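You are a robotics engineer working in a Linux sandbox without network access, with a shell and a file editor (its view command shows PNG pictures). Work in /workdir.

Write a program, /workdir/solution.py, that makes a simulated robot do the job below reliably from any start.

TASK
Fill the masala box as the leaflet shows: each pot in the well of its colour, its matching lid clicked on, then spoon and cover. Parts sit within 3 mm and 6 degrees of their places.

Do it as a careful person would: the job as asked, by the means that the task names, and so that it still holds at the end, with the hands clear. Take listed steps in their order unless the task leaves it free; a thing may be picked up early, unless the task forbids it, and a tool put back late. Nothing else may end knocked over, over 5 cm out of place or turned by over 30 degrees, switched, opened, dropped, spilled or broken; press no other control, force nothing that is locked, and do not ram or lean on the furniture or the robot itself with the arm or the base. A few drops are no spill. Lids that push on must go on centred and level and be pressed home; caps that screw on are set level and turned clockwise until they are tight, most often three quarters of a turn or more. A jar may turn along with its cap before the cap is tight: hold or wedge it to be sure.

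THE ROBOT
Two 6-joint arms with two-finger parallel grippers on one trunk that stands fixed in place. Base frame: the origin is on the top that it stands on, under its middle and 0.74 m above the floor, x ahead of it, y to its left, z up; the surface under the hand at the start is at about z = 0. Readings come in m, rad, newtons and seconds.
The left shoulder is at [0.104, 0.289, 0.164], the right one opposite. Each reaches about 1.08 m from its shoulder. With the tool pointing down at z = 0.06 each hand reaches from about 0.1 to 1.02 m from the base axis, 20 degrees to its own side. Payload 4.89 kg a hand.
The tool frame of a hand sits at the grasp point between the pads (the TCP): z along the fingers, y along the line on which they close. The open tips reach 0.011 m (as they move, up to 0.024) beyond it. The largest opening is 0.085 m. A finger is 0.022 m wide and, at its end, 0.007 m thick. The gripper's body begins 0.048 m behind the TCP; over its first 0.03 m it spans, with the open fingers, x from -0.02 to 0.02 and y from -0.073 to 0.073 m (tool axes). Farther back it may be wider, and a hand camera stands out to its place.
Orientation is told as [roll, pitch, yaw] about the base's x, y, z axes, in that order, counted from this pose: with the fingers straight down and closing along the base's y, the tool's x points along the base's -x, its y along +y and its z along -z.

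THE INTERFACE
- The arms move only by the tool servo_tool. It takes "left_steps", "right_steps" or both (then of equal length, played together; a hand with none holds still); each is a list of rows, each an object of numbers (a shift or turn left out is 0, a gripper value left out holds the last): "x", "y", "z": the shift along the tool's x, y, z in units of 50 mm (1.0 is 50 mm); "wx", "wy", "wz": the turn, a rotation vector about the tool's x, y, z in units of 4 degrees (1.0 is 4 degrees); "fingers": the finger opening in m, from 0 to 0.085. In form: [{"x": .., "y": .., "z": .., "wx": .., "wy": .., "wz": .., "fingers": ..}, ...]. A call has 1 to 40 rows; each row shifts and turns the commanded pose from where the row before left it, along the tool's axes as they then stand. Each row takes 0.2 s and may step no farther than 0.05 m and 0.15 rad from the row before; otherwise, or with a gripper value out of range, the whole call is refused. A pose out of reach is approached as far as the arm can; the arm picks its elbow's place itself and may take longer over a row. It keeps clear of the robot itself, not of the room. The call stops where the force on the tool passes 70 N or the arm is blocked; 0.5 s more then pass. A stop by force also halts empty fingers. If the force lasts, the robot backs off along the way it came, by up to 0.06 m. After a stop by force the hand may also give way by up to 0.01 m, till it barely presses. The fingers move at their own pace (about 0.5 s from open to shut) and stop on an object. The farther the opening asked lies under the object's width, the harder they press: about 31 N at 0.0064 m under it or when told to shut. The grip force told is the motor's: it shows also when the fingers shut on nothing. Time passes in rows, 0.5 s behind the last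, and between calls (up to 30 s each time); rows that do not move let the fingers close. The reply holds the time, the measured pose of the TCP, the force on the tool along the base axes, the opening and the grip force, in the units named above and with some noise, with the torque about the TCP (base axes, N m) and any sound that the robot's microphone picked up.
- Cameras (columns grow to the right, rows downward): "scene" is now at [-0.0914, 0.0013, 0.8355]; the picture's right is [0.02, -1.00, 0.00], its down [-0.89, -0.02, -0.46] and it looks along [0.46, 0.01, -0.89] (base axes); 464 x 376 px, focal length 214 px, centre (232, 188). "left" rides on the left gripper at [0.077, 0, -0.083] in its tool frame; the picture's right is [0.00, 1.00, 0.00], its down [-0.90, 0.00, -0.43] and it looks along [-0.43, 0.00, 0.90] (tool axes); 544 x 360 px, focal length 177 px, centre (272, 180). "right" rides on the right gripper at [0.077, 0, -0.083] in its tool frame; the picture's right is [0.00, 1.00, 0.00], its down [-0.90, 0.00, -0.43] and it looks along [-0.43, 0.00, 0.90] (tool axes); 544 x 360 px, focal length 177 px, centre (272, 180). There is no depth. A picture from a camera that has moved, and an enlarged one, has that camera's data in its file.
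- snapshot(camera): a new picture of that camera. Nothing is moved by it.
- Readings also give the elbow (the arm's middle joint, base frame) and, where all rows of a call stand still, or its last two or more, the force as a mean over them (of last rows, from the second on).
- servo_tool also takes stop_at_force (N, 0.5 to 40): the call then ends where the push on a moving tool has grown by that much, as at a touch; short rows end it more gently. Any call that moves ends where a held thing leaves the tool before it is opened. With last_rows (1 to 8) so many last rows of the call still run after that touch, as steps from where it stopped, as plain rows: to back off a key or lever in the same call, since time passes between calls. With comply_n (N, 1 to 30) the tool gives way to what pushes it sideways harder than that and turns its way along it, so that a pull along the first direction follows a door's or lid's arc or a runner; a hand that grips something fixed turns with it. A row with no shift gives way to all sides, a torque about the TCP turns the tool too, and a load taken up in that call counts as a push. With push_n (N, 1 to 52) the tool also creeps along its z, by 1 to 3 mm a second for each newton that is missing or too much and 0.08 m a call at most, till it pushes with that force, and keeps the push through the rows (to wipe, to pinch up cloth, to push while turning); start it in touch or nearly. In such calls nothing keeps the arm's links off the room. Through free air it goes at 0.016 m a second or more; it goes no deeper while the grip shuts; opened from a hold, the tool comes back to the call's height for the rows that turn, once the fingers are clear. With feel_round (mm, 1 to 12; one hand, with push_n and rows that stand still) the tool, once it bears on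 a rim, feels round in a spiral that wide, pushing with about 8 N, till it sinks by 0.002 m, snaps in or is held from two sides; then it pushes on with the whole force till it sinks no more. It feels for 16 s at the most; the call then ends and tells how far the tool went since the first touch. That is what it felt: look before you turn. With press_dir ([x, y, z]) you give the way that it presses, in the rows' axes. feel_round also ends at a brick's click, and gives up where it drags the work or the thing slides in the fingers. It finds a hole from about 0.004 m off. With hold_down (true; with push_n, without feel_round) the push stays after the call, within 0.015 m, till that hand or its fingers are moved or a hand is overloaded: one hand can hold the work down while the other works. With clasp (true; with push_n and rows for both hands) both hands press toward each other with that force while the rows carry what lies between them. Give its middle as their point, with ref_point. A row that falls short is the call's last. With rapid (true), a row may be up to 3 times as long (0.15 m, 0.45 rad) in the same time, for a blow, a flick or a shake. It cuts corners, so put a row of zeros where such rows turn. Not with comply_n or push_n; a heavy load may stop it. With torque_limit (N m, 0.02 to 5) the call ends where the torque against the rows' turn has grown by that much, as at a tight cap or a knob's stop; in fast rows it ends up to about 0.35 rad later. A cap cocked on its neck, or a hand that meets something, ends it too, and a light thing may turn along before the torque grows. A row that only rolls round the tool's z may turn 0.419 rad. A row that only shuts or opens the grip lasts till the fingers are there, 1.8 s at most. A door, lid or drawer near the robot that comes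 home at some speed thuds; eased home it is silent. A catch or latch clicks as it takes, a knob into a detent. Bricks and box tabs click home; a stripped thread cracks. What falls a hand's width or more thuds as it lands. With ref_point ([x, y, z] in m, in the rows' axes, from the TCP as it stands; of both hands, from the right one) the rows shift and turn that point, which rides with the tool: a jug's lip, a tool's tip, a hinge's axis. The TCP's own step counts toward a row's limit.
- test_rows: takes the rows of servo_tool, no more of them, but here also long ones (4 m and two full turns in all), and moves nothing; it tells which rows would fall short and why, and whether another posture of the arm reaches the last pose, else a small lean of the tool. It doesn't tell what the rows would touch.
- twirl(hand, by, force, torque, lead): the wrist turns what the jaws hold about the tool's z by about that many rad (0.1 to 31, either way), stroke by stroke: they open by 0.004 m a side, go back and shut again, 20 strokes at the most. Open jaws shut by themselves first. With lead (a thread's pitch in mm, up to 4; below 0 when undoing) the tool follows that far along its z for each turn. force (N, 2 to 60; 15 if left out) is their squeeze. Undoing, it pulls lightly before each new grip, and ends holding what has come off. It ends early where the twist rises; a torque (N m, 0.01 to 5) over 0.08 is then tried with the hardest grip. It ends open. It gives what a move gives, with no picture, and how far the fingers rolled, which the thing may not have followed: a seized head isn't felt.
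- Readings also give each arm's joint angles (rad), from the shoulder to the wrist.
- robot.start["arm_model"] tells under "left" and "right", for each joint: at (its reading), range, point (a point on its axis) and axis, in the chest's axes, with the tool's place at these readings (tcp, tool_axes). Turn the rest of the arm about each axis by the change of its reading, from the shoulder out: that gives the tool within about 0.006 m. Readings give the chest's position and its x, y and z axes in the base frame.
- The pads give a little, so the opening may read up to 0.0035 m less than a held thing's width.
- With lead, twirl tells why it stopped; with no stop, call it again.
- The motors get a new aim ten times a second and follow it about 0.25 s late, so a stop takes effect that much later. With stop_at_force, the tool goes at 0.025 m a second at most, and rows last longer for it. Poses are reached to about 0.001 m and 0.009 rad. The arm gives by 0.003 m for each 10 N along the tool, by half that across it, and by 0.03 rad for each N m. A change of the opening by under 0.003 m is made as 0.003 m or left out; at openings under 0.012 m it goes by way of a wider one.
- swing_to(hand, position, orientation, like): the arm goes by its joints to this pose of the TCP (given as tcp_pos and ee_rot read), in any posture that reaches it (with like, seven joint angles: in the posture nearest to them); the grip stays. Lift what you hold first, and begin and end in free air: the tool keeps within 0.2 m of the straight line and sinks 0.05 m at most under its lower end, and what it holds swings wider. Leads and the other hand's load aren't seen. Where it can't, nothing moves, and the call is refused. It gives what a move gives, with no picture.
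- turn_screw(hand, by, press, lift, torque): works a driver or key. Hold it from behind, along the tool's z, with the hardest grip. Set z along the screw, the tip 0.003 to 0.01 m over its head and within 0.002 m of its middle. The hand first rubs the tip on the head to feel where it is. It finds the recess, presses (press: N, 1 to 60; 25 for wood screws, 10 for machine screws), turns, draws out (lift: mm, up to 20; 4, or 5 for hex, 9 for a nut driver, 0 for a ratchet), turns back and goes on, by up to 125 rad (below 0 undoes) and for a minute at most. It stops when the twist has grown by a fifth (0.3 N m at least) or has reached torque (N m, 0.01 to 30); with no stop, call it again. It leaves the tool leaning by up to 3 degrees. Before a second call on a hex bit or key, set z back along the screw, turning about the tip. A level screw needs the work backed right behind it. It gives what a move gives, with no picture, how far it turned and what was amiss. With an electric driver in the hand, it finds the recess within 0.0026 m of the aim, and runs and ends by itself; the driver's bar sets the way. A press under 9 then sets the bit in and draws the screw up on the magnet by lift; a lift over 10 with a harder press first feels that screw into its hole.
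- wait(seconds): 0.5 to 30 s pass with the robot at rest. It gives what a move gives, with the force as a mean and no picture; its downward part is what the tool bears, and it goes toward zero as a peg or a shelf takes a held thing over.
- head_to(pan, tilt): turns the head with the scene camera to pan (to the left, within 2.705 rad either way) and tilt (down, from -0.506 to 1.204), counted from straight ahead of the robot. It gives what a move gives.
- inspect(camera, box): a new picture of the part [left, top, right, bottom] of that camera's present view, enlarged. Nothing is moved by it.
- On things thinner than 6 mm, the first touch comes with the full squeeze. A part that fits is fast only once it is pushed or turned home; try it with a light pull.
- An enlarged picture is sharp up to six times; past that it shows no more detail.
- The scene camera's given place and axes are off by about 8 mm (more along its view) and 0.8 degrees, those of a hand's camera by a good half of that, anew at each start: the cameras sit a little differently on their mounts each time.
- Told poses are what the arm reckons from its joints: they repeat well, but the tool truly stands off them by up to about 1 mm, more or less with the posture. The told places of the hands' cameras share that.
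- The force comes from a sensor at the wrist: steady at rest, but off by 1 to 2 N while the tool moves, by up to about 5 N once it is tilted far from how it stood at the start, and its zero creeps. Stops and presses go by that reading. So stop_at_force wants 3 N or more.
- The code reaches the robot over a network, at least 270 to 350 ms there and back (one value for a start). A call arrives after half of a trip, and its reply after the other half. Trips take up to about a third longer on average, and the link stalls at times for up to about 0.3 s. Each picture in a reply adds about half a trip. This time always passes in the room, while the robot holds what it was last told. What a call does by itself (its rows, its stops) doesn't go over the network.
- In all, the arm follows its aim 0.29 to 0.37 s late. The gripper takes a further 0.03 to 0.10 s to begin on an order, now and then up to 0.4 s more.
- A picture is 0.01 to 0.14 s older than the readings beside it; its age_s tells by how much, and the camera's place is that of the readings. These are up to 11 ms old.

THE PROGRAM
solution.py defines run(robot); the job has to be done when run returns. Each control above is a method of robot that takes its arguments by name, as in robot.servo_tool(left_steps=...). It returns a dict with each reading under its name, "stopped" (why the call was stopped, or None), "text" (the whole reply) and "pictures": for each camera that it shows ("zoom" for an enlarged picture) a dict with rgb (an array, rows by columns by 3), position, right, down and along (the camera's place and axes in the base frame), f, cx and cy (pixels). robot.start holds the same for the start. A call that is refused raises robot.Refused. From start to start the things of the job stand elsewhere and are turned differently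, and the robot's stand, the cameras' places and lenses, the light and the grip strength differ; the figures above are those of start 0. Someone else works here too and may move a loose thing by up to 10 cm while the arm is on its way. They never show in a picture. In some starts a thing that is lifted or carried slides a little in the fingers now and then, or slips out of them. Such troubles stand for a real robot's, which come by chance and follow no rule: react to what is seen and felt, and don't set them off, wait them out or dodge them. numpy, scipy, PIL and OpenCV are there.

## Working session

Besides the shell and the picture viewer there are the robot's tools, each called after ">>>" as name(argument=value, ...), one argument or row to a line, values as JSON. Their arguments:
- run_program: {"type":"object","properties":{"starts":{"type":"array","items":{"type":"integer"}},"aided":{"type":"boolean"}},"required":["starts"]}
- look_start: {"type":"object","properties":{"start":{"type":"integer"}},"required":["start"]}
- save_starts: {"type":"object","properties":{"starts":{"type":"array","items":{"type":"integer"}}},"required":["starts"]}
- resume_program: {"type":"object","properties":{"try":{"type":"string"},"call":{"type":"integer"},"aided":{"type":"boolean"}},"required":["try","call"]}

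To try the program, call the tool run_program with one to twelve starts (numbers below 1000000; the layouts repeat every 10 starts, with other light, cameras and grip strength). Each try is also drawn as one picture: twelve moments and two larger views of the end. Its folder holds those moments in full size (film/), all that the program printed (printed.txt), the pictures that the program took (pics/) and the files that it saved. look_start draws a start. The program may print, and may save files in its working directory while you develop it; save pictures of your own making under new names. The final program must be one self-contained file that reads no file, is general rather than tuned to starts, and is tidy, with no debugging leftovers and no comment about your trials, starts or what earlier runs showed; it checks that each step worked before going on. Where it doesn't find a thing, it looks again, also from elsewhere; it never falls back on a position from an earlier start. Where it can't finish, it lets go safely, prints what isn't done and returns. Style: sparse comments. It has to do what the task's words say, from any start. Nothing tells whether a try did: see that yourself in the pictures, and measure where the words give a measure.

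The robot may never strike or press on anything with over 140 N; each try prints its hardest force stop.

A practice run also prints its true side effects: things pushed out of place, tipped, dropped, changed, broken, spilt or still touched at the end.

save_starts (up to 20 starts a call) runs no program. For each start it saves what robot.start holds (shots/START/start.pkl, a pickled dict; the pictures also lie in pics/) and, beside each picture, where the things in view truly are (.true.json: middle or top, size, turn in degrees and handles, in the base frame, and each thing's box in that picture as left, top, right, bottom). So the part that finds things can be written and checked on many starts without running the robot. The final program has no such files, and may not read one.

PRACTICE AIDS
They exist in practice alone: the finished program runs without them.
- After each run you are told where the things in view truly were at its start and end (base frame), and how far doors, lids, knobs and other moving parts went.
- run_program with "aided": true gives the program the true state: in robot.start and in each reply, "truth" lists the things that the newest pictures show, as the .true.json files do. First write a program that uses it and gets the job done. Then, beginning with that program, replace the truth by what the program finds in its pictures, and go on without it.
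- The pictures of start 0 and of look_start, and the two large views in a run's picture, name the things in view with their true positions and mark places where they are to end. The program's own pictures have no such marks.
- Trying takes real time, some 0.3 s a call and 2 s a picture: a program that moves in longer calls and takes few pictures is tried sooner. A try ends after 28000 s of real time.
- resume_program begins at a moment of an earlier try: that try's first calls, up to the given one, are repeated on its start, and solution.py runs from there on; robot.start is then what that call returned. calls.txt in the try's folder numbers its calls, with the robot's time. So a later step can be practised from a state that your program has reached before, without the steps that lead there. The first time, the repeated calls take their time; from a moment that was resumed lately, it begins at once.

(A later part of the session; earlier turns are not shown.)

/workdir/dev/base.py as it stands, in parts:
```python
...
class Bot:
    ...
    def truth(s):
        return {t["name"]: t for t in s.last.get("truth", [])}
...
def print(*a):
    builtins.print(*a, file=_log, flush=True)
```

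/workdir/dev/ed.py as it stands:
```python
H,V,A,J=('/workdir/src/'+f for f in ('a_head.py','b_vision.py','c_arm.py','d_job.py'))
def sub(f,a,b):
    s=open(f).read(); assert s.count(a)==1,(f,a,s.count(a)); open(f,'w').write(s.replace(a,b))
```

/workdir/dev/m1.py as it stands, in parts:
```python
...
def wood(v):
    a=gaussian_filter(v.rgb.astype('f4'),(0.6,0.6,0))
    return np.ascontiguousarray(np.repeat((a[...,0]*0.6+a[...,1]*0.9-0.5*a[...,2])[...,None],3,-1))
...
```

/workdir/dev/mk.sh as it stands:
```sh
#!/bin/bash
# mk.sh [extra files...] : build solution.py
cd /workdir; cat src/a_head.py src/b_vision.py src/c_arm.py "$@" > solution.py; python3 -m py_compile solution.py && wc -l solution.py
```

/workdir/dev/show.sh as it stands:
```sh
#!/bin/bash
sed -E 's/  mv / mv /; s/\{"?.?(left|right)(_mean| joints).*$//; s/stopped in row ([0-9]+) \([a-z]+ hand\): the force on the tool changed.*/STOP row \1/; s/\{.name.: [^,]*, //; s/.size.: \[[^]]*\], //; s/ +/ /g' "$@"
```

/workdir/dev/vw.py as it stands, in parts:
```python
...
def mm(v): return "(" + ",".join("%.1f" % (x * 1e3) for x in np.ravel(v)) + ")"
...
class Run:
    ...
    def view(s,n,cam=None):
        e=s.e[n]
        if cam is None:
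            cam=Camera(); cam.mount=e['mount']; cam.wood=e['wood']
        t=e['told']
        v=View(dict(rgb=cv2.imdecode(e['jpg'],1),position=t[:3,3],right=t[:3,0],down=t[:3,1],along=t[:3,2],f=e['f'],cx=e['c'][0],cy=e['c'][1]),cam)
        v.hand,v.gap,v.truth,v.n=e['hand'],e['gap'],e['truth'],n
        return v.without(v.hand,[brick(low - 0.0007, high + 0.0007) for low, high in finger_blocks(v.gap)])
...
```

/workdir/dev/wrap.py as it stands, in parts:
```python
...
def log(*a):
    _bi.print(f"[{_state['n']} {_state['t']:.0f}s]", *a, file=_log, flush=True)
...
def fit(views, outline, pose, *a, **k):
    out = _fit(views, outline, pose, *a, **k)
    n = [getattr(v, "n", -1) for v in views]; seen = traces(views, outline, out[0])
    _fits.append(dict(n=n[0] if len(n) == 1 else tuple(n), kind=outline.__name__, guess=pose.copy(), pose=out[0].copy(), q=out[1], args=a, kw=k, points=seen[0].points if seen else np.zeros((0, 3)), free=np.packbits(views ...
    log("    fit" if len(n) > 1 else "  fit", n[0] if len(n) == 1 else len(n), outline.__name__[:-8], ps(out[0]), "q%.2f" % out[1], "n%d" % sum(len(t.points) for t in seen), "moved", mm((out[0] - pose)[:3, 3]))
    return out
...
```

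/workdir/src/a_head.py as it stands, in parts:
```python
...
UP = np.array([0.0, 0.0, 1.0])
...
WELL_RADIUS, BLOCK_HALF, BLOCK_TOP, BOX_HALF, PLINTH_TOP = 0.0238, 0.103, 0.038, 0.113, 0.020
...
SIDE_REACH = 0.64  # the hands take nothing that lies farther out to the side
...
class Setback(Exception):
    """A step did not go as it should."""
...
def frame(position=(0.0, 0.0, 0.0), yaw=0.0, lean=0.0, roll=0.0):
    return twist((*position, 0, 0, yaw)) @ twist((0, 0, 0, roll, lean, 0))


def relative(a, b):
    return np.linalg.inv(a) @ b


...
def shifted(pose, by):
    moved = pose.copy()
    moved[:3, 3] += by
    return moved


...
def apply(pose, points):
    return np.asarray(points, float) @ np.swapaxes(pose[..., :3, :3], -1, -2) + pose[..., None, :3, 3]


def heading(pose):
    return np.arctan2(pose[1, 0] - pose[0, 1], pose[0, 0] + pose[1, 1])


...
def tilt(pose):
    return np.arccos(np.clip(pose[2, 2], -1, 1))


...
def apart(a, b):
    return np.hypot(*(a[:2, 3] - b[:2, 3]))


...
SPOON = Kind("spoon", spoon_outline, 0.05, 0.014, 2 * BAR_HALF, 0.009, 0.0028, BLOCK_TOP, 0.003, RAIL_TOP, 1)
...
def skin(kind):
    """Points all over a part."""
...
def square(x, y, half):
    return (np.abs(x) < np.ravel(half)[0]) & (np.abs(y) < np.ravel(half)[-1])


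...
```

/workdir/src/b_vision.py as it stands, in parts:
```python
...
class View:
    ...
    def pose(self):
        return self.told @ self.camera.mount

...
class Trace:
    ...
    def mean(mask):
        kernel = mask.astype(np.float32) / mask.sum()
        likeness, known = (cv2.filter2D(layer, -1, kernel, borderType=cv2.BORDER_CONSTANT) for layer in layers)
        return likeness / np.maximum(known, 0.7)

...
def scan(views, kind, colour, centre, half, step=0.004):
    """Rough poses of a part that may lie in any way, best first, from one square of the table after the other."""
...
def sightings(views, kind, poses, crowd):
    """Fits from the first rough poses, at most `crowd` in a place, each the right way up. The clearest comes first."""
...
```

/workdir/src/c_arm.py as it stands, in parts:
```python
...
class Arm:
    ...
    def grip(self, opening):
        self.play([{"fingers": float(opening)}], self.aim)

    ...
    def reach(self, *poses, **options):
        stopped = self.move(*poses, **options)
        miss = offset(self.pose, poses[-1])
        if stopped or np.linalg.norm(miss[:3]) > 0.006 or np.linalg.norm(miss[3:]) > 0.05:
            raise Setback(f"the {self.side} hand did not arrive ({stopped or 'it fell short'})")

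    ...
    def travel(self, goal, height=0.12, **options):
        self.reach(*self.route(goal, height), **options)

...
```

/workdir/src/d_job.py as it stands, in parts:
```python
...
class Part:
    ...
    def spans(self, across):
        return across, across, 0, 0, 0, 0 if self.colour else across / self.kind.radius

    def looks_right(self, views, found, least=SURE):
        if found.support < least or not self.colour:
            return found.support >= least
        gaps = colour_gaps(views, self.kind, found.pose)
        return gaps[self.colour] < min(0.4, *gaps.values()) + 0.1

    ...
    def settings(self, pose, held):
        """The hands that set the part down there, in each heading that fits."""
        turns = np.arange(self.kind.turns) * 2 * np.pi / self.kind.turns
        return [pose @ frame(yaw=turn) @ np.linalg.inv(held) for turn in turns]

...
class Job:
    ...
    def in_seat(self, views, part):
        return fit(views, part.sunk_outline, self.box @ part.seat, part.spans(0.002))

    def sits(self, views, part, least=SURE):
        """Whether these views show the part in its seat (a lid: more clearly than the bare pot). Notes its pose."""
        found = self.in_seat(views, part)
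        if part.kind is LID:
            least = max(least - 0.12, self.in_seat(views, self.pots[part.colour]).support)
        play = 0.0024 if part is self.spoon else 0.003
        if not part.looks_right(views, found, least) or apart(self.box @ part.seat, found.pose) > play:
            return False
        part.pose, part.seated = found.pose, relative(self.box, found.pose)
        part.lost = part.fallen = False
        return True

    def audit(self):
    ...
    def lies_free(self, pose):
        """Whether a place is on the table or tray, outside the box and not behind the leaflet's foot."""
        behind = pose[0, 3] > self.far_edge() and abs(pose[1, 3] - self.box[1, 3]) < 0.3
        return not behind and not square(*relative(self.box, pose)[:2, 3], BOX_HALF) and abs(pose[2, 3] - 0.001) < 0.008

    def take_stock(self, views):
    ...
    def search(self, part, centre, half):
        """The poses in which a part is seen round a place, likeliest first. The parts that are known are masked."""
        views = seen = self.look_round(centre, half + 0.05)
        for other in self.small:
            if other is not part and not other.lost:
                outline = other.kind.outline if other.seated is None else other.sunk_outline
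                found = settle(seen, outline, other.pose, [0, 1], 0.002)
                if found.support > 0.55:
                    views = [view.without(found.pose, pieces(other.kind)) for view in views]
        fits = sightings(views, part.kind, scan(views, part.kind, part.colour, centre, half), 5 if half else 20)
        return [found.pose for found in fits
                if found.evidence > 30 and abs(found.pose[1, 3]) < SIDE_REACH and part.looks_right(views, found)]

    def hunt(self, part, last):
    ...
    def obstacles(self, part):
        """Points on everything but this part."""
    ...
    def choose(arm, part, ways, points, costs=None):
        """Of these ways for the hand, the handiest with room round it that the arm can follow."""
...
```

View /workdir/v/a.png

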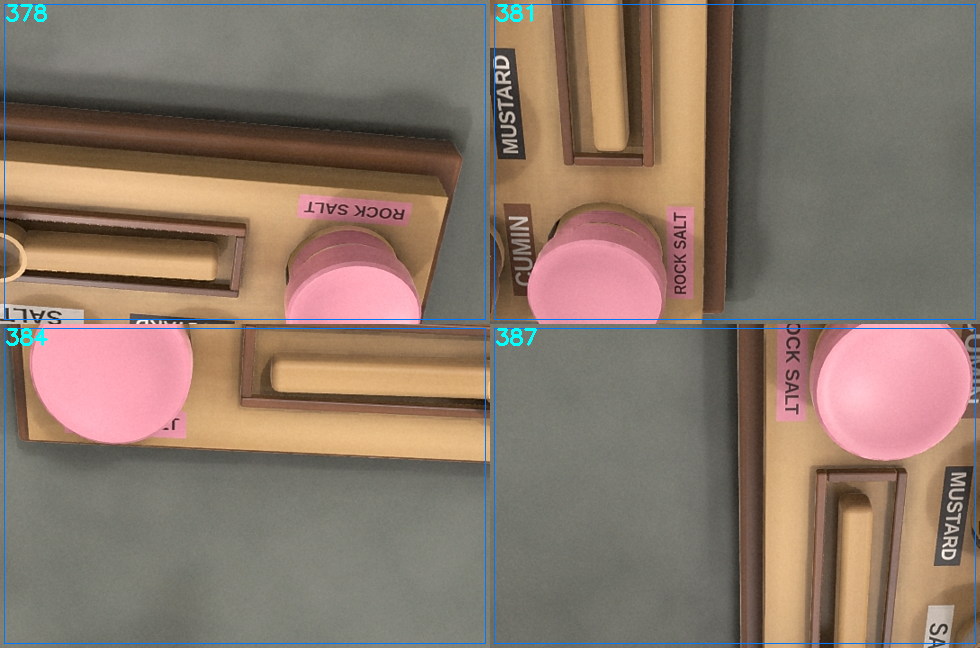

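```bash
cd /workdir; grep -H "SEARCH.*spoon" runs/02[0-9]_start*/dev.txt runs/01[5-9]_start*/dev.txt | cut -c1-210; cat dev/m6.py | head -30
```

```text
runs/022_start14/dev.txt:[458 895s]  SEARCH 6s spoon (268.6,389.1) 0 views [449, 452, 455, 458] 8 (268.3,388.7,11.7)t1 (268.3,388.7,11.7)t1 true (270.0,388.0,11.0) f4 y-22 t0
runs/022_start16/dev.txt:[479 984s]  SEARCH 6s spoon (293.8,270.4) 0 views [470, 473, 476, 479] 7 (294.2,270.6,11.5)t1 (294.2,270.6,11.5)t1 true (293.0,271.0,11.0) f4 y133 t0
runs/022_start18/dev.txt:[475 923s]  SEARCH 6s spoon (293.3,372.0) 0 views [466, 469, 472, 475] 6 (293.0,371.6,12.1)t1 (293.0,371.6,12.2)t1 true (294.0,372.0,11.0) f4 y10 t0
runs/022_start5/dev.txt:[492 986s]  SEARCH 6s spoon (253.4,410.1) 0 views [483, 486, 489, 492] 7 (252.9,409.9,11.1)t1 (252.9,409.9,11.1)t1 true (253.0,409.0,11.0) f4 y-3 t0
runs/022_start7/dev.txt:[532 988s]  SEARCH 6s spoon (270.3,76.1) 0 views [523, 526, 529, 532] 0 true (272.0,21.0,76.0) f69 y-74 t0
runs/022_start7/dev.txt:[544 1013s]  SEARCH 46s spoon (283.3,-6.5) 0.144 views [535, 538, 541, 544] 26 (274.0,20.8,76.9)t2 (277.1,20.4,72.1)t7 true (272.0,21.0,76.0) f69 y-74 t0
runs/022_start7/dev.txt:[556 1060s]  SEARCH 6s spoon (274.0,20.8) 0 views [547, 550, 553, 556] 2 (274.1,19.6,77.1)t1 (274.4,18.5,75.4)t180 true (272.0,21.0,76.0) f69 y-74 t0
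runs/028_start206/dev.txt:[387 758s]  SEARCH 8s spoon (317.1,-47.6) 0 views [378, 381, 384, 387] 2 (299.4,-26.0,38.7)t155 (299.5,-24.4,38.8)t155 true (274.0,10.0,45.0) f38 y87 t0
# replay the first survey of every logged run through take_stock
from vw import *
import os
N=dict(zip(WELLS, ("turmeric", "chilli", "fenugreek", "cumin", "mustard", "salt", "rock salt")))
for d in sorted(glob.glob('/workdir/runs/02[1245]_*'))[int(sys.argv[1])::2]:
    r=Run(os.path.basename(d)); ns=[n for n in sorted(r.e) if 27<n<46]; V=[r.view(n) for n in ns]
    j=Job.__new__(Job); j.pots,j.lids=({c:Part(k,c) for c in WELLS} for k in (POT,LID)); j.spoon=Part(SPOON); j.small=[*j.pots.values(),*j.lids.values(),j.spoon]; j.tray=None
    T=V[-1].truth; j.box=tp(T['masala box base']); t=time.time(); j.take_stock(V); e=[];z=[]
    for p in j.small:
        nm={"pot":N.get(p.colour,"")+" pot","lid":p.colour+" spice lid","spoon":"wooden spice spoon"}[p.kind.name]
        if p.lost: print('LOST',p)
        elif nm in T: e.append(apart(p.pose,tp(T[nm]))); z.append(p.pose[2,3]-T[nm]['foot_top_z'][0])
    print(os.path.basename(d),len(e),'max',mm(max(e)),'dz',mm([min(z),max(z)]),'%.0fs'%(time.time()-t))
```

```bash
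cd /workdir/dev; sed -n 1,40p vw.py; cat > m7.py <<'E'
from vw import *
for name,ns,c,half in (('028_start206',[378,381,384,387],(317.1,-47.6),0),('022_start7',[547,550,553,556],(274,20.8),0),('022_start7',[523,526,529,532],(270.3,76.1),0),('022_start14',[449,452,455,458],(268.6,389.1),0),('022_start5',[483,486,489,492],(253.4,410.1),0)):
    r=Run(name); V=[r.view(n) for n in ns]
    fits=sightings(V,SPOON,scan(V,SPOON,'',np.array(c)/1e3,half),20)
    print(name,V[-1].truth['wooden spice spoon']['centre'])
    for f in fits[:4]: print('  ',mm(apply(f.pose,[SPOON.height/2*UP])),'t%.0f y%.0f'%(np.degrees(tilt(f.pose)),np.degrees(heading(f.pose))),'q%.2f e%.0f'%(f.support,f.evidence))
E
python3 m7.py; sed -n 108,222p ../src/b_vision.py
```

```text
import sys,time,pickle,glob
from lg import grid
exec(''.join(open('/workdir/src/'+f).read() for f in ('a_head.py','b_vision.py','c_arm.py','d_job.py')))
np.set_printoptions(precision=2,suppress=True,linewidth=200)
def mm(v): return "(" + ",".join("%.1f" % (x * 1e3) for x in np.ravel(v)) + ")"
def ps(p): return "None" if p is None else mm(p[:3, 3]) + "y%.1f t%.1f" % (np.degrees(heading(p)), np.degrees(tilt(p)))
def tp(t): return frame((*t['centre'][:2],t['foot_top_z'][0]),np.radians(t['yaw']))
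class Run:
    def __init__(s,name):
        d=pickle.load(open(f'/workdir/runs/{name}/views.pkl','rb')); s.e={e['n']:e for e in d['views']}; s.fits=d['fits']
    def view(s,n,cam=None):
        e=s.e[n]
        if cam is None:
            cam=Camera(); cam.mount=e['mount']; cam.wood=e['wood']
        t=e['told']
        v=View(dict(rgb=cv2.imdecode(e['jpg'],1),position=t[:3,3],right=t[:3,0],down=t[:3,1],along=t[:3,2],f=e['f'],cx=e['c'][0],cy=e['c'][1]),cam)
        v.hand,v.gap,v.truth,v.n=e['hand'],e['gap'],e['truth'],n
        return v.without(v.hand,[brick(low - 0.0007, high + 0.0007) for low, high in finger_blocks(v.gap)])
    def of(s,n): return [f for f in s.fits if f['n']==n]
def draw(v,items,k=1.5,gamma=0.8):
    im=cv2.resize((255*(v.rgb/255.)**gamma).astype(np.uint8),None,fx=k,fy=k,interpolation=cv2.INTER_CUBIC)
    for c in cv2.findContours((v.free>0.5).astype(np.uint8),cv2.RETR_LIST,cv2.CHAIN_APPROX_SIMPLE)[0]: cv2.polylines(im,[((c+.5)*k).astype(np.int32)],True,(0,120,255),1)
    for j,(kind,pose) in enumerate(items):
        P=apply(pose,Trace(v,kind,pose).points if callable(kind) else kind)
        for u in (v.pixels(P)+.5)*k-.5: cv2.circle(im,tuple(np.round(u*16).astype(int)),16,[(0,255,0),(255,0,255),(0,255,255),(255,255,0)][j%4],-1,cv2.LINE_AA,4)
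    cv2.putText(im,str(v.n),(5,20),0,0.7,(0,255,255),2)
    return im
if __name__=='__main__':
    cols=int(sys.argv[1]); k=float(sys.argv[2]); ims=[]
    for a in sys.argv[3:]:
        if 'start' in a: r=Run(a); continue
        n=int(a); v=r.view(n); F=r.of(n)
        if F: v.free=np.unpackbits(F[-1]['free'])[:v.free.size].reshape(v.free.shape).astype(np.float32)
        ims.append(draw(v,[(f['points'],f['pose']) for f in F],k))
    grid(ims,'a.png',cols)
028_start206 [0.274, 0.01, 0.045]
   (299.5,-24.7,38.7) t155 y86 q0.46 e48
   (299.4,-25.8,38.7) t155 y86 q0.46 e47
   (299.1,-24.9,37.7) t163 y-56 q0.37 e20
   (299.5,-28.6,43.3) t151 y-9 q0.35 e16
022_start7 [0.272, 0.021, 0.076]
   (274.2,19.6,77.1) t1 y-74 q0.51 e83
   (274.4,18.5,75.4) t180 y-28 q0.51 e62
   (270.1,33.5,75.4) t180 y-120 q0.36 e19
   (272.6,20.0,85.6) t17 y-71 q0.34 e17
022_start7 [0.272, 0.021, 0.076]
   (264.2,53.7,75.4) t180 y135 q0.35 e15
   (262.9,58.3,75.3) t180 y-11 q0.33 e9
   (264.1,53.6,77.8) t161 y-61 q0.23 e-20
   (264.2,53.5,77.6) t161 y-62 q0.23 e-20
022_start14 [0.27, 0.388, 0.011]
   (268.3,388.7,11.7) t1 y-22 q0.75 e185
   (268.3,388.7,11.7) t1 y-22 q0.75 e185
   (246.6,397.3,10.0) t178 y168 q0.56 e78
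   (249.2,396.3,10.1) t178 y151 q0.55 e75
022_start5 [0.253, 0.409, 0.011]
   (252.9,409.9,11.1) t1 y-3 q0.75 e183
   (252.9,409.9,11.1) t1 y-3 q0.75 e183
   (229.8,411.1,9.5) t179 y167 q0.52 e66
   (254.4,409.6,25.2) t23 y-3 q0.49 e76
    def sweep(self, image, points, shifts):
        """The image's values at these points when they are moved by each of these small shifts."""
        moves = self.pixels(points.mean(0) + shifts) - self.pixels(points.mean(0))
        return sample(image, self.pixels(points).astype(np.float32) + moves[:, None].astype(np.float32))

    def plan(self, grid, z, step):
        """The picture as from straight above on the plane z, and where it is to be trusted."""
        points = np.dstack([grid, np.full(grid.shape[:2], z)])
        eye = self.pose[:3, 3]
        blur = max(0.4, 0.4 * step * self.focus / (eye[2] - z))
        steep = np.linalg.norm(grid - eye[:2], axis=2) < 1.4 * (eye[2] - z)
        return sample(cv2.GaussianBlur(self.rgb, (0, 0), blur), self.pixels(points)), self.sees(points) & steep


class Trace:
    """The points of an outline that a view has in sight, with their normals in the picture."""

    def __init__(self, view, outline, pose):
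        curve = outline(view.eye(pose))
        curve = curve[view.sees(apply(pose, curve[:, :3]))]
        self.view, self.points, self.scale = view, curve[:, :3], view.scale(pose)
        self.places, self.start = apply(pose, self.points), self.pixels(pose)
        along = view.pixels(apply(pose, self.points + 1e-4 * curve[:, 3:])) - self.start
        self.normals = along[:, ::-1] * (1, -1) / (np.linalg.norm(along, axis=1, keepdims=True) + 1e-9)

    def pixels(self, pose):
        return self.view.pixels(apply(pose, self.points))

    def score(self, pose, blur):
        return edge_support(sample(self.view.tensor(blur * self.scale), self.pixels(pose)), self.normals).sum(-1)

    def sweep(self, shifts, blur):
        """The rough evidence for the outline when it is moved by each of these shifts."""
        tensor = self.view.sweep(self.view.tensor(blur * self.scale), self.places[::3], shifts)
        return (edge_support(tensor, self.normals[::3].astype(np.float32)) - 0.3).sum(1)

    def match(self, reach):
        """Find the nearest edges. Gives a function that tells by how many pixels a pose misses them."""
        width = max(1.5, reach * self.scale)
        shifts, normals = np.linspace(-width, width, 21), self.normals[:, None]
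        tensor = sample(self.view.tensor(width / 6), self.start[:, None] + shifts[:, None] * normals)
        strength = edge_across(tensor, normals)
        peak = (strength * np.exp(-0.5 * (shifts / width) ** 2))[:, 1:-1].argmax(1) + 1
        near = np.take_along_axis(strength, np.clip(peak[:, None] + np.arange(-2, 3), 0, 20), 1)
        weight = np.maximum(near - 0.7 * near.max(1, keepdims=True), 0) + 1e-9
        found = shifts[peak] + (weight @ np.arange(-2, 3)) / weight.sum(1) * (shifts[1] - shifts[0])
        trust = near[:, 2] ** 2 / (near[:, 2] ** 2 + 15 ** 2) * (np.abs(peak - 10) < 9)
        return lambda pose: trust * (((self.pixels(pose) - self.start) * self.normals).sum(1) - found)


def traces(views, outline, pose):
    return [trace for trace in (Trace(view, outline, pose) for view in views) if len(trace.points) >= 12]


# support: from 0 to 1, how well the pictures show the outline; evidence: its sum over what chance gives.
Fit = namedtuple("Fit", "pose support evidence")


def rate(views, outline, pose):
    seen = traces(views, outline, pose)
    total, count = sum(trace.score(pose, 0.00025) for trace in seen), max(40, sum(len(trace.points) for trace in seen))
    return Fit(pose, total / count, total - 0.3 * count)


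def likeliest(fits):
    return max(fits, key=lambda result: result.evidence, default=Fit(None, 0, 0))


def refine(views, outline, pose, free, reach):
    seen = traces(views, outline, pose)
    if not seen:
        return pose
    matches, scale = [trace.match(reach) for trace in seen], np.mean([trace.scale for trace in seen])
    pull = 0.1 * scale * np.array([1, 1, 1, 0.03, 0.03, 0.03])[free]

    def misses(values):
        moved = pose @ twist(values @ np.eye(6)[free])
        return np.concatenate([match(moved) for match in matches] + [values * pull])

    best = least_squares(misses, np.zeros(len(free)), loss="cauchy", f_scale=max(0.4, 0.25 * reach * scale),
                         x_scale=1 / pull, max_nfev=12)
    return pose @ twist(best.x @ np.eye(6)[free])


def settle(views, outline, pose, free, reach):
    for value in np.geomspace(reach, 0.0006, 3 if reach < 0.003 else 4):
        pose = refine(views, outline, pose, free, value)
    return rate(views, outline, pose)


def fit(views, outline, pose, spans, step=0.001, loose=()):
    """Search round a pose along its own axes (x, y, z, roll, pitch, yaw), refining the loose axes too."""
    seen = traces(views, outline, pose)
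    if not seen:
        return rate(views, outline, pose)
    points = np.vstack([trace.points for trace in seen])
    steps = np.repeat([step, step / np.linalg.norm(points - points.mean(0), axis=1).mean()], 3)
    counts = np.ceil(np.pad(spans, (0, 6 - len(spans))) / steps).astype(int)
    nodes = np.array(list(itertools.product(*(range(-count, count + 1) for count in counts))))
    middle = points.mean(0) * UP
    poses = pose @ frame(middle) @ twist(nodes * steps) @ frame(-middle)
    scores = np.concatenate([sum(trace.score(some, step / 2) for trace in seen)
                             for some in np.array_split(poses, 1 + len(poses) // 2000)])
    free, results = sorted({*np.flatnonzero(spans), *loose}), []
    while len(results) < 3 and scores.max() >= 0:
        best = scores.argmax()
        scores[np.abs(nodes - nodes[best]).max(1) <= 2] = -1
        results.append(settle(views, outline, poses[best], free, 1.5 * step))
    return likeliest(results)


def track(views, outline, pose, free, *searches):
    """Fit a thing that has most likely stayed where it was; a wider search wins only by a clear lead."""
    best = settle(views, outline, pose, free, 0.0012)
    for spans, step in searches:
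```

```bash
cd /workdir/dev; python3 - <<'E'
from ed import *
sub(J,'''        return fit(views, part.sunk_outline, self.box @ part.seat, part.spans(0.002))
''','''        return fit(views, part.sunk_outline, self.box @ part.seat, part.spans(0.004 if part is self.spoon else 0.002))
''')
sub(J,'''        """Whether these views show the part in its seat (a lid: more clearly than the bare pot). Notes its pose."""
''','''        """Whether these views show the part in its seat (a lid: more clearly than the bare pot). Notes its pose.

        The spoon's slot has more play than is allowed; a spoon that lies too far along it is taken out again.
        """
''')
sub(J,'''        play = 0.0024 if part is self.spoon else 0.003
        if not part.looks_right(views, found, least) or apart(self.box @ part.seat, found.pose) > play:
            return False
        part.pose, part.seated = found.pose, relative(self.box, found.pose)
        part.lost = part.fallen = False
        return True
''','''        close = apart(self.box @ part.seat, found.pose) < (0.0022 if part is self.spoon else 0.003)
        if not part.looks_right(views, found, least) or not (close or part is self.spoon):
            return False
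        part.pose, part.seated = found.pose, relative(self.box, found.pose) if close else None
        part.lost = part.fallen = False
        return close
''')
sub(J,'''abs(found.pose[1, 3]) < SIDE_REACH and part.looks_right(views, found)]
''','''self.may_lie(part, found.pose) and part.looks_right(views, found)]

    def may_lie(self, part, pose):
        """Whether a pose is within reach and real: the box's edges can look like a spoon inside the wood."""
        x, y, z = apply(relative(self.box, pose), skin(SPOON)).T
        buried = part is self.spoon and (square(x, y, BLOCK_HALF) & (z < BLOCK_TOP - 0.005)).mean() > 0.1
        return abs(pose[1, 3]) < SIDE_REACH and not buried
''')
sub(J,'''        return not behind and not square(*relative(self.box, pose)[:2, 3], BOX_HALF) and abs(pose[2, 3] - 0.001) < 0.008
''','''        boxed = square(*relative(self.box, pose)[:2, 3], BOX_HALF + 0.005)
        return not behind and not boxed and abs(pose[2, 3] - 0.001) < 0.008
''')
E
cat > d_spoon.py <<'E'


# ---- dev only: aim the spoon badly, or let it go over the box, on purpose ----
_LIMIT = 6000
_plan = [(0.003, 0, 0), "drop", "drop", "drop", (-0.003, 0, 0), "drop", "drop"]
_place2 = Job.place
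_rng = []
def _bad_place(self, part):
    if part is not self.spoon or not _plan:
        return _place2(self, part)
    if not _rng: _rng.append(np.random.default_rng(int(abs(self.robot.start["left_tcp_pos"][0]) * 1e4)))
    todo, arm = _plan.pop(0), self.arm
    part.setbacks = 0
    if todo == "drop":
        hands = part.settings(self.box @ part.seat, part.held)
        hand = self.choose(arm, part, [[part.hover(hand), hand] for hand in hands], self.obstacles(part))
        hover = part.hover(hand); arm.travel(hover, hover[2, 3])
        arm.reach(shifted(hover, (*_rng[0].uniform(-0.05, 0.05, 2), 0)) @ frame(yaw=0))
        arm.grip(0.03)
        log("DROPPED", part, "at", mm(relative(self.box, arm.pose)[:3, 3]))
        raise Setback("dropped on purpose")
    seat = part.seat; part.seat = shifted(seat, todo)
    try:
        _place2(self, part)
    finally:
        part.seat = seat
Job.place = _bad_place
E
cd ..; dev/mk.sh src/d_job.py dev/wrap.py dev/d_spoon.py; awk 'length>120' src/*.py
```

```text
1656 solution.py
```

>>> run_program(
  starts=[206,201,204,200],
  aided=true,
)

```text
start 206: the program ran to its end; ended at 1014 s after 494 calls; force stops 0; side effects: none; picture: runs/029_start206/film.png
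truly, at the start (base frame, m): masala box base middle [0.204, -0.022, 0.022], turned 86.0 degrees; turmeric pot middle [0.459, 0.329, 0.027], turned -90.0 degrees; chilli pot middle [0.388, 0.407, 0.027], turned -90.0 degrees; fenugreek pot middle [0.459, 0.173, 0.027], turned -90.0 degrees; cumin pot middle [0.388, 0.251, 0.027], turned -90.0 degrees; mustard pot middle [0.477, 0.4, 0.027], turned -123.0 degrees; salt pot middle [0.388, 0.329, 0.027], turned -90.0 degrees; rock salt pot middle [0.459, 0.251, 0.027], turned -90.0 degrees; masala box cover middle [0.338, -0.384, 0.042], turned 0.0 degrees; yellow spice lid middle [0.247, 0.251, 0.01], turned 90.0 degrees; red spice lid middle [0.318, 0.173, 0.01], turned 90.0 degrees; green spice lid middle [0.388, 0.173, 0.01], turned 90.0 degrees; black spice lid middle [0.318, 0.251, 0.01], turned 90.0 degrees; white spice lid middle [0.247, 0.173, 0.01], turned 90.0 degrees; pink spice lid middle [0.318, 0.329, 0.01], turned 90.0 degrees; leaflet middle [0.626, 0.035, 0.133], turned -89.0 degrees
truly, at the end (base frame, m): masala box base middle [0.204, -0.022, 0.022], turned 86.0 degrees; turmeric pot middle [0.131, -0.084, 0.043], turned -94.0 degrees; chilli pot middle [0.134, -0.018, 0.043], turned -124.0 degrees; fenugreek pot middle [0.139, 0.047, 0.043], turned -127.0 degrees; cumin pot middle [0.196, -0.089, 0.043], turned -90.0 degrees; mustard pot middle [0.201, -0.022, 0.043], turned -162.0 degrees; salt pot middle [0.205, 0.043, 0.043], turned -139.0 degrees; wooden spice spoon middle [0.248, 0.046, 0.045], turned 79.0 degrees; masala box cover middle [0.338, -0.384, 0.042], turned 0.0 degrees; yellow spice lid middle [0.131, -0.084, 0.063], turned 51.0 degrees; red spice lid middle [0.134, -0.018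, 0.063], turned -9.0 degrees; green spice lid middle [0.139, 0.047, 0.063], turned -179.0 degrees; brown spice lid middle [0.196, -0.089, 0.063], turned -7.0 degrees; black spice lid middle [0.201, -0.022, 0.063], turned 43.0 degrees; white spice lid middle [0.205, 0.043, 0.063], turned 96.0 degrees; pink spice lid middle [0.262, -0.092, 0.063], turned 86.0 degrees
Stopped: dev limit. Not done: spoon, cover.

start 201: the program ran to its end; ended at 1700 s after 779 calls; force stops 0; side effects: none; picture: runs/029_start201/film.png
truly, at the start (base frame, m): masala box base middle [0.208, -0.109, 0.022], turned 96.0 degrees; turmeric pot middle [0.409, 0.279, 0.027], turned -90.0 degrees; chilli pot middle [0.338, 0.357, 0.027], turned -90.0 degrees; fenugreek pot middle [0.409, 0.123, 0.027], turned -90.0 degrees; cumin pot middle [0.338, 0.201, 0.027], turned -90.0 degrees; mustard pot middle [0.425, 0.366, 0.027], turned -42.0 degrees; salt pot middle [0.338, 0.279, 0.027], turned -90.0 degrees; rock salt pot middle [0.409, 0.201, 0.027], turned -90.0 degrees; wooden spice spoon middle [0.251, 0.352, 0.011], turned -1.0 degrees; masala box cover middle [0.34, -0.457, 0.042], turned 96.0 degrees; yellow spice lid middle [0.197, 0.201, 0.01], turned 90.0 degrees; red spice lid middle [0.268, 0.123, 0.01], turned 90.0 degrees; green spice lid middle [0.338, 0.123, 0.01], turned 90.0 degrees; brown spice lid middle [0.074, 0.272, 0.006], turned -175.0 degrees; black spice lid middle [0.268, 0.201, 0.01], turned 90.0 degrees; white spice lid middle [0.197, 0.123, 0.01], turned 90.0 degrees
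truly, at the end (base frame, m): masala box base middle [0.208, -0.108, 0.022], turned 96.0 degrees; turmeric pot middle [0.145, -0.182, 0.043], turned -85.0 degrees; chilli pot middle [0.139, -0.115, 0.043], turned -129.0 degrees; fenugreek pot middle [0.133, -0.05, 0.043], turned -130.0 degrees; cumin pot middle [0.212, -0.175, 0.043], turned -94.0 degrees; mustard pot middle [0.205, -0.108, 0.043], turned -67.0 degrees; salt pot middle [0.198, -0.044, 0.043], turned -130.0 degrees; rock salt pot middle [0.277, -0.168, 0.043], turned -100.0 degrees; wooden spice spoon middle [0.233, -0.036, 0.045], turned 88.0 degrees; masala box cover middle [0.34, -0.457, 0.042], turned 96.0 degrees; yellow spice lid middle [0.145, -0.182, 0.063], turned 30.0 degrees; red spice lid middle [0.139, -0.115, 0.064], turned 90.0 degrees; green spice lid middle [0.133, -0.05, 0.063], turned -2.0 degrees; brown spice lid middle [0.212, -0.175, 0.063], turned -99.0 degrees; black spice lid middle [0.205, -0.108, 0.063], turned 41.0 degrees; white spice lid middle [0.198, -0.044, 0.063], turned 11.0 degrees
Stopped: dev limit. Not done: spoon, cover.

start 204: the program ran to its end; ended at 1240 s after 573 calls; force stops 0; side effects: none; picture: runs/029_start204/film.png
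truly, at the start (base frame, m): masala box base middle [0.329, 0.083, 0.022], turned -85.0 degrees; turmeric pot middle [0.462, 0.448, 0.027], turned -118.0 degrees; chilli pot middle [0.37, 0.511, 0.027], turned -87.0 degrees; fenugreek pot middle [0.455, 0.282, 0.027], turned -87.0 degrees; cumin pot middle [0.38, 0.356, 0.027], turned -87.0 degrees; mustard pot middle [0.441, 0.516, 0.027], turned -87.0 degrees; salt pot middle [0.375, 0.433, 0.027], turned -87.0 degrees; rock salt pot middle [0.45, 0.36, 0.027], turned -87.0 degrees; wooden spice spoon middle [0.264, 0.505, 0.011], turned 3.0 degrees; masala box cover middle [0.233, -0.219, 0.042], turned 95.0 degrees; yellow spice lid middle [0.239, 0.347, 0.01], turned 93.0 degrees; red spice lid middle [0.314, 0.273, 0.01], turned 93.0 degrees; green spice lid middle [0.385, 0.278, 0.01], turned 93.0 degrees; brown spice lid middle [0.234, 0.425, 0.01], turned 93.0 degrees; black spice lid middle [0.309, 0.351, 0.01], turned 93.0 degrees; white spice lid middle [0.243, 0.269, 0.01], turned 93.0 degrees
truly, at the end (base frame, m): masala box base middle [0.33, 0.083, 0.022], turned -85.0 degrees; turmeric pot middle [0.395, 0.154, 0.043], turned -116.0 degrees; chilli pot middle [0.4, 0.088, 0.043], turned -111.0 degrees; fenugreek pot middle [0.405, 0.023, 0.043], turned -127.0 degrees; cumin pot middle [0.329, 0.149, 0.043], turned -82.0 degrees; mustard pot middle [0.335, 0.082, 0.043], turned -118.0 degrees; salt pot middle [0.34, 0.016, 0.043], turned -127.0 degrees; rock salt pot middle [0.264, 0.143, 0.043], turned -80.0 degrees; wooden spice spoon middle [0.31, -0.035, 0.037], turned -86.0 degrees; masala box cover middle [0.233, -0.219, 0.042], turned 95.0 degrees; yellow spice lid middle [0.395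, 0.154, 0.063], turned 37.0 degrees; red spice lid middle [0.4, 0.088, 0.063], turned 138.0 degrees; green spice lid middle [0.405, 0.023, 0.063], turned 83.0 degrees; brown spice lid middle [0.329, 0.149, 0.064], turned 98.0 degrees; black spice lid middle [0.335, 0.082, 0.063], turned 36.0 degrees; white spice lid middle [0.34, 0.016, 0.063], turned 93.0 degrees
Stopped: dev limit. Not done: spoon, cover.

start 200: the program ran to its end; ended at 892 s after 420 calls; force stops 0; side effects: none; picture: runs/029_start200/film.png
truly, at the start (base frame, m): masala box base middle [0.331, -0.008, 0.022], turned -178.0 degrees; turmeric pot middle [0.459, 0.329, 0.027], turned -90.0 degrees; chilli pot middle [0.388, 0.407, 0.027], turned -90.0 degrees; fenugreek pot middle [0.459, 0.173, 0.027], turned -90.0 degrees; cumin pot middle [0.388, 0.251, 0.027], turned -90.0 degrees; mustard pot middle [0.459, 0.407, 0.027], turned -90.0 degrees; salt pot middle [0.388, 0.329, 0.027], turned -90.0 degrees; rock salt pot middle [0.459, 0.251, 0.027], turned -90.0 degrees; wooden spice spoon middle [0.282, 0.407, 0.011], turned 0.0 degrees; masala box cover middle [0.354, -0.297, 0.042], turned -90.0 degrees; yellow spice lid middle [0.247, 0.251, 0.01], turned 90.0 degrees; red spice lid middle [0.318, 0.173, 0.01], turned 90.0 degrees; green spice lid middle [0.388, 0.173, 0.01], turned 90.0 degrees; black spice lid middle [0.318, 0.251, 0.01], turned 90.0 degrees; white spice lid middle [0.249, 0.163, 0.01], turned -84.0 degrees; pink spice lid middle [0.284, 0.337, 0.01], turned -117.0 degrees
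truly, at the end (base frame, m): masala box base middle [0.331, -0.008, 0.022], turned -178.0 degrees; turmeric pot middle [0.398, -0.077, 0.043], turned -89.0 degrees; chilli pot middle [0.333, -0.078, 0.043], turned -89.0 degrees; fenugreek pot middle [0.266, -0.079, 0.043], turned -89.0 degrees; cumin pot middle [0.398, -0.011, 0.043], turned -124.0 degrees; mustard pot middle [0.331, -0.013, 0.043], turned -135.0 degrees; salt pot middle [0.266, -0.013, 0.043], turned -129.0 degrees; rock salt pot middle [0.395, 0.056, 0.043], turned -133.0 degrees; wooden spice spoon middle [0.337, 0.031, 0.048], turned 171.0 degrees; masala box cover middle [0.354, -0.297, 0.042], turned -90.0 degrees; yellow spice lid middle [0.398, -0.077, 0.063], turned 46.0 degrees; red spice lid middle [0.333, -0.078, 0.063], turned 41.0 degrees; green spice lid middle [0.266, -0.079, 0.063], turned 41.0 degrees; brown spice lid middle [0.398, -0.011, 0.063], turned 78.0 degrees; black spice lid middle [0.331, -0.013, 0.063], turned 150.0 degrees; white spice lid middle [0.266, -0.013, 0.063], turned -114.0 degrees
Stopped: dev limit. Not done: spoon, cover.
```

```bash
cd /workdir; for s in 206 201 204 200; do echo "=== $s"; n=$(grep -n "== attend spoon" runs/029_start$s/dev.txt | head -1 | cut -d: -f1); tail -n +$n runs/029_start$s/dev.txt | grep -E "DROPPED|SEARCH|SETBACK|chose|SEATED|hand_over|put_back" | grep -v purpose | dev/show.sh | sed -E 's/([0-9])\.[0-9]([,)])/\1\2/g; s/ views \[([0-9]+)[^]]*\]/ v\1/; s/ r \([0-9]+\)//; s/the fingers met something beside the spoon/MET/' | cut -c1-130 | head -44; done
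```

```text
=== 206
[322 668s] chose 0s left (299,413,36)y-12.3 t9.7 room (10) rel -10
[327 679s] SETBACK the spoon is not where it was
[348 710s] chose 0s left (290,329,36)y-34.2 t9.7 room (13) rel -10
[356 728s] chose 0s left (272,10,70)y-93.9 t9.8 room (2) rel -10
[364 743s] SETBACK the spoon does not sit in its place
[365 743s] chose 0s left (273,13,69)y-94.2 t9.7 room (1) rel 10
[373 756s] chose 0s left (272,10,70)y-94.2 t9.6 room (2) rel 10
[376 761s] DROPPED spoon at (-28,-93,115)
[408 821s] SEARCH 5s spoon (368,-88) 0 v399 9 (366,-87,7)t1 (366,-87,7)t1 true (367,-89,7) f0 y102 t0
[409 821s] chose 0s left (366,-87,31)y101.9 t0.0 room (6) rel 0
[417 840s] chose 0s left (272,9,68)y85.9 t0.2 room (1) rel 0
[420 846s] DROPPED spoon at (72,-42,113)
[452 903s] SEARCH 50s spoon (300,-1) 0.144 v443 12 (247,46,45)t2 (247,46,45)t2 true (248,46,45) f38 y79 t0
[464 952s] SEARCH 6s spoon (247,46) 0 v455 8 (247,46,45)t1 (247,47,45)t2 true (248,46,45) f38 y79 t0
[465 952s] chose 0s left (247,45,70)y-101.1 t9.7 room (-4) rel -10
[469 967s] SETBACK MET
[471 969s] chose 0s left (247,47,71)y-101.1 t9.7 room (-4) rel 10
[475 977s] SETBACK MET
[477 979s] chose 0s left (247,47,70)y79.0 t0.0 room (-4) rel 0
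[481 992s] SETBACK MET
[483 994s] chose 0s left (247,46,72)y79.0 t18.9 room (-3) rel -19
[487 1001s] SETBACK MET
[489 1003s] chose 0s left (247,45,71)y79.0 t18.9 room (-4) rel 19
[492 1010s] SETBACK the left hand did not arrive (STOP row 2
[493 1012s] SETBACK dev limit
=== 201
[322 658s] chose 0s left (253,351,36)y-2.1 t18.9 room (12) rel -19
[330 674s] chose 0s left (271,-63,71)y95.5 t19.0 room (2) rel -19
[337 690s] SETBACK the spoon does not sit in its place
[338 690s] chose 0s left (270,-63,68)y95.2 t0.0 room (1) rel 0
[346 702s] chose 0s left (270,-65,67)y95.0 t0.3 room (1) rel -0
[349 707s] DROPPED spoon at (100,-93,113)
[381 764s] SEARCH 6s spoon (326,-3) 0 v372 5 (326,-2,6)t169 (326,-2,6)t168 true (326,-4,9) f-6 y103 t90
[382 764s] chose 0s left (325,24,32)y101.0 t21.9 room (-0) rel -163
[386 778s] SETBACK MET
[388 780s] chose 0s left (323,30,38)y107.5 t34.9 room (0) rel 145
[395 794s] == hand_over spoon
[399 808s] SETBACK the hand cannot get there with the spoon
[402 816s] == put_back spoon
[403 816s] chose 0s left (330,291,65)y-67.5 t0.0 room (44) rel 90
[447 908s] SEARCH 6s spoon (320,312) 0 v438 5 (321,312,12)t176 (320,312,11)t177 true (320,314,13) f-2 y-67 t90
[448 908s] chose 0s left (309,337,36)y112.9 t10.3 room (13) rel -168
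[455 927s] == hand_over spoon
[459 934s] chose 0s right (355,81,403)y44.7 t74.6 room (29) rel -0
[469 954s] chose 0s right (271,-67,68)y95.5 t0.1 room (2) rel -67
[472 960s] DROPPED spoon at (86,-88,113)
[505 1023s] SEARCH 6s spoon (354,31) 0 v496 7 (354,32,6)t178 (354,31,8)t14 true (354,32,7) f0 y150 t0
[506 1023s] chose 0s left (378,18,29)y-29.9 t1.3 room (8) rel -179
[513 1046s] == hand_over spoon
[517 1054s] chose 0s right (347,77,376)y44.7 t89.8 room (5) rel -0
[527 1074s] chose 0s right (271,-68,67)y95.2 t0.2 room (1) rel -90
[530 1081s] DROPPED spoon at (71,-38,112)
[564 1145s] SEARCH 55s spoon (290,16) 0.144 v555 8 (232,-34,42)t167 (233,-32,44)t7 true (233,-36,45) f38 y90 t180
[576 1194s] SEARCH 6s spoon (232,-34) 0 v567 4 (234,-31,44)t179 (234,-32,44)t176 true (233,-36,45) f38 y90 t180
[577 1194s] chose 0s left (234,-2,68)y90.1 t9.8 room (3) rel 170
[582 1218s] SETBACK MET
[584 1220s] chose 0s left (234,-9,69)y89.9 t9.8 room (-2) rel -170
[590 1230s] SETBACK the fingers missed the spoon
[632 1311s] SEARCH 48s spoon (234,-40) 0.144 v623 11 (234,-33,51)t15 (233,-32,57)t25 true (233,-36,45) f38 y89 t180
[644 1359s] SEARCH 7s spoon (234,-33) 0 v635 3 (234,-31,44)t180 (234,-31,44)t180 true (233,-36,45) f38 y89 t180
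[645 1359s] chose 0s left (234,4,69)y88.6 t33.2 room (3) rel 147
[652 1386s] SETBACK the fingers missed the spoon
[694 1467s] SEARCH 48s spoon (234,-36) 0.144 v685 8 (234,-35,45)t9 (234,-35,42)t176 true (234,-36,45) f38 y88 t180
[706 1515s] SEARCH 6s spoon (234,-35) 0 v697 3 (234,-35,42)t177 (234,-31,44)t179 true (234,-36,45) f38 y88 t180
[707 1515s] chose 0s left (235,-0,66)y87.8 t33.2 room (2) rel 150
[714 1541s] SETBACK the fingers missed the spoon
[756 1621s] SEARCH 51s spoon (234,-35) 0.144 v747 6 (233,-34,45)t5 (233,-34,44)t5 true (233,-36,45) f38 y88 t180
[768 1669s] SEARCH 6s spoon (233,-34) 0 v759 3 (233,-34,44)t173 (234,-31,44)t178 true (233,-36,45) f38 y88 t180
[769 1669s] chose 0s left (235,-5,65)y88.1 t9.8 room (-0) rel 177
[776 1695s] SETBACK the fingers missed the spoon
=== 204
[349 710s] chose 0s left (266,505,35)y2.5 t18.9 room (12) rel -19
[357 725s] chose 0s left (266,37,70)y-85.4 t18.9 room (1) rel -19
[364 740s] SETBACK the spoon does not sit in its place
[365 740s] chose 0s left (266,37,68)y-85.5 t0.0 room (1) rel 0
[373 754s] chose 0s left (266,40,66)y-85.5 t0.2 room (0) rel -0
[376 758s] DROPPED spoon at (101,-76,111)
[409 819s] SEARCH 43s spoon (266,25) 0.144 v400 7 (263,-54,31)t30 (263,-54,31)t30 true (264,-53,31) f0 y-86 t29
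[421 869s] SEARCH 5s spoon (263,-54) 0 v412 4 (263,-54,31)t30 (263,-54,31)t30 true (264,-53,31) f0 y-86 t29
[422 869s] chose 0s left (263,-55,54)y-85.8 t0.5 room (13) rel 30
[430 891s] chose 0s left (265,52,65)y-85.5 t29.9 room (-2) rel 60
[433 896s] DROPPED spoon at (40,-93,110)
[466 958s] SEARCH 6s spoon (137,26) 0 v457 9 (138,27,4)t176 (138,26,6)t173 true (139,28,7) f0 y-95 t180
[467 958s] chose 0s left (141,54,30)y85.1 t0.7 room (8) rel 177
[474 978s] == hand_over spoon
[478 987s] chose 0s right (362,-92,319)y-45.0 t90.1 room (6) rel 0
[488 1008s] chose 0s right (266,41,68)y-85.5 t0.1 room (1) rel 90
[491 1016s] DROPPED spoon at (97,-29,113)
[524 1080s] SEARCH 57s spoon (338,-66) 0.144 v515 6 (309,-36,37)t39 (303,-34,28)t28 true (310,-35,37) f0 y-86 t39
[536 1130s] SEARCH 7s spoon (309,-36) 0 v527 0 true (310,-35,37) f0 y-86 t39
[548 1156s] SEARCH 6s spoon (290,70) 0 v539 0 true (310,-35,37) f0 y-86 t39
[560 1182s] SEARCH 59s spoon (500,-66) 0.144 v551 14 (529,51,10)t175 (529,50,10)t174 true (310,-35,37) f0 y-86 t39
[572 1231s] SEARCH 7s spoon (529,51) 0 v563 3 (536,43,25)t160 (536,42,24)t163 true (310,-35,37) f0 y-86 t39
[572 1231s] SETBACK the hand cannot get there with the spoon
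[572 1231s] SETBACK the hand cannot get there with the spoon
[572 1231s] SETBACK the hand cannot get there with the spoon
[572 1231s] SETBACK the hand cannot get there with the spoon
[572 1231s] SETBACK the hand cannot get there with the spoon
[572 1231s] SETBACK dev limit
=== 200
[321 661s] chose 0s left (284,406,36)y-0.5 t18.9 room (12) rel -19
[329 675s] chose 0s left (290,56,70)y-178.6 t19.1 room (2) rel -19
[336 694s] SETBACK the spoon does not sit in its place
[337 694s] chose 0s left (290,56,68)y1.8 t0.0 room (1) rel 0
[345 712s] chose 0s left (295,57,69)y1.3 t0.3 room (2) rel -0
[348 717s] DROPPED spoon at (-5,-35,113)
[380 774s] SEARCH 41s spoon (290,56) 0.144 v371 10 (336,30,48)t11 (336,31,48)t8 true (337,31,48) f37 y171 t12
[392 823s] SEARCH 6s spoon (336,30) 0 v383 5 (337,30,49)t12 (334,31,48)t6 true (337,31,48) f37 y171 t12
[393 823s] chose 0s left (338,25,74)y-7.9 t22.2 room (-4) rel -18
[397 842s] SETBACK MET
[399 844s] chose 0s left (336,25,73)y-10.8 t15.3 room (-5) rel 11
[402 851s] SETBACK the left hand did not arrive (STOP row 2
[404 853s] chose 0s left (335,25,74)y169.1 t15.3 room (-4) rel -11
[407 865s] SETBACK the left hand did not arrive (STOP row 2
[409 867s] chose 0s left (337,25,73)y171.2 t15.3 room (-4) rel 8
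[413 875s] SETBACK MET
[415 877s] chose 0s left (337,25,73)y-8.9 t15.3 room (-4) rel -8
[418 888s] SETBACK the left hand did not arrive (STOP row 2
[419 890s] SETBACK dev limit
```

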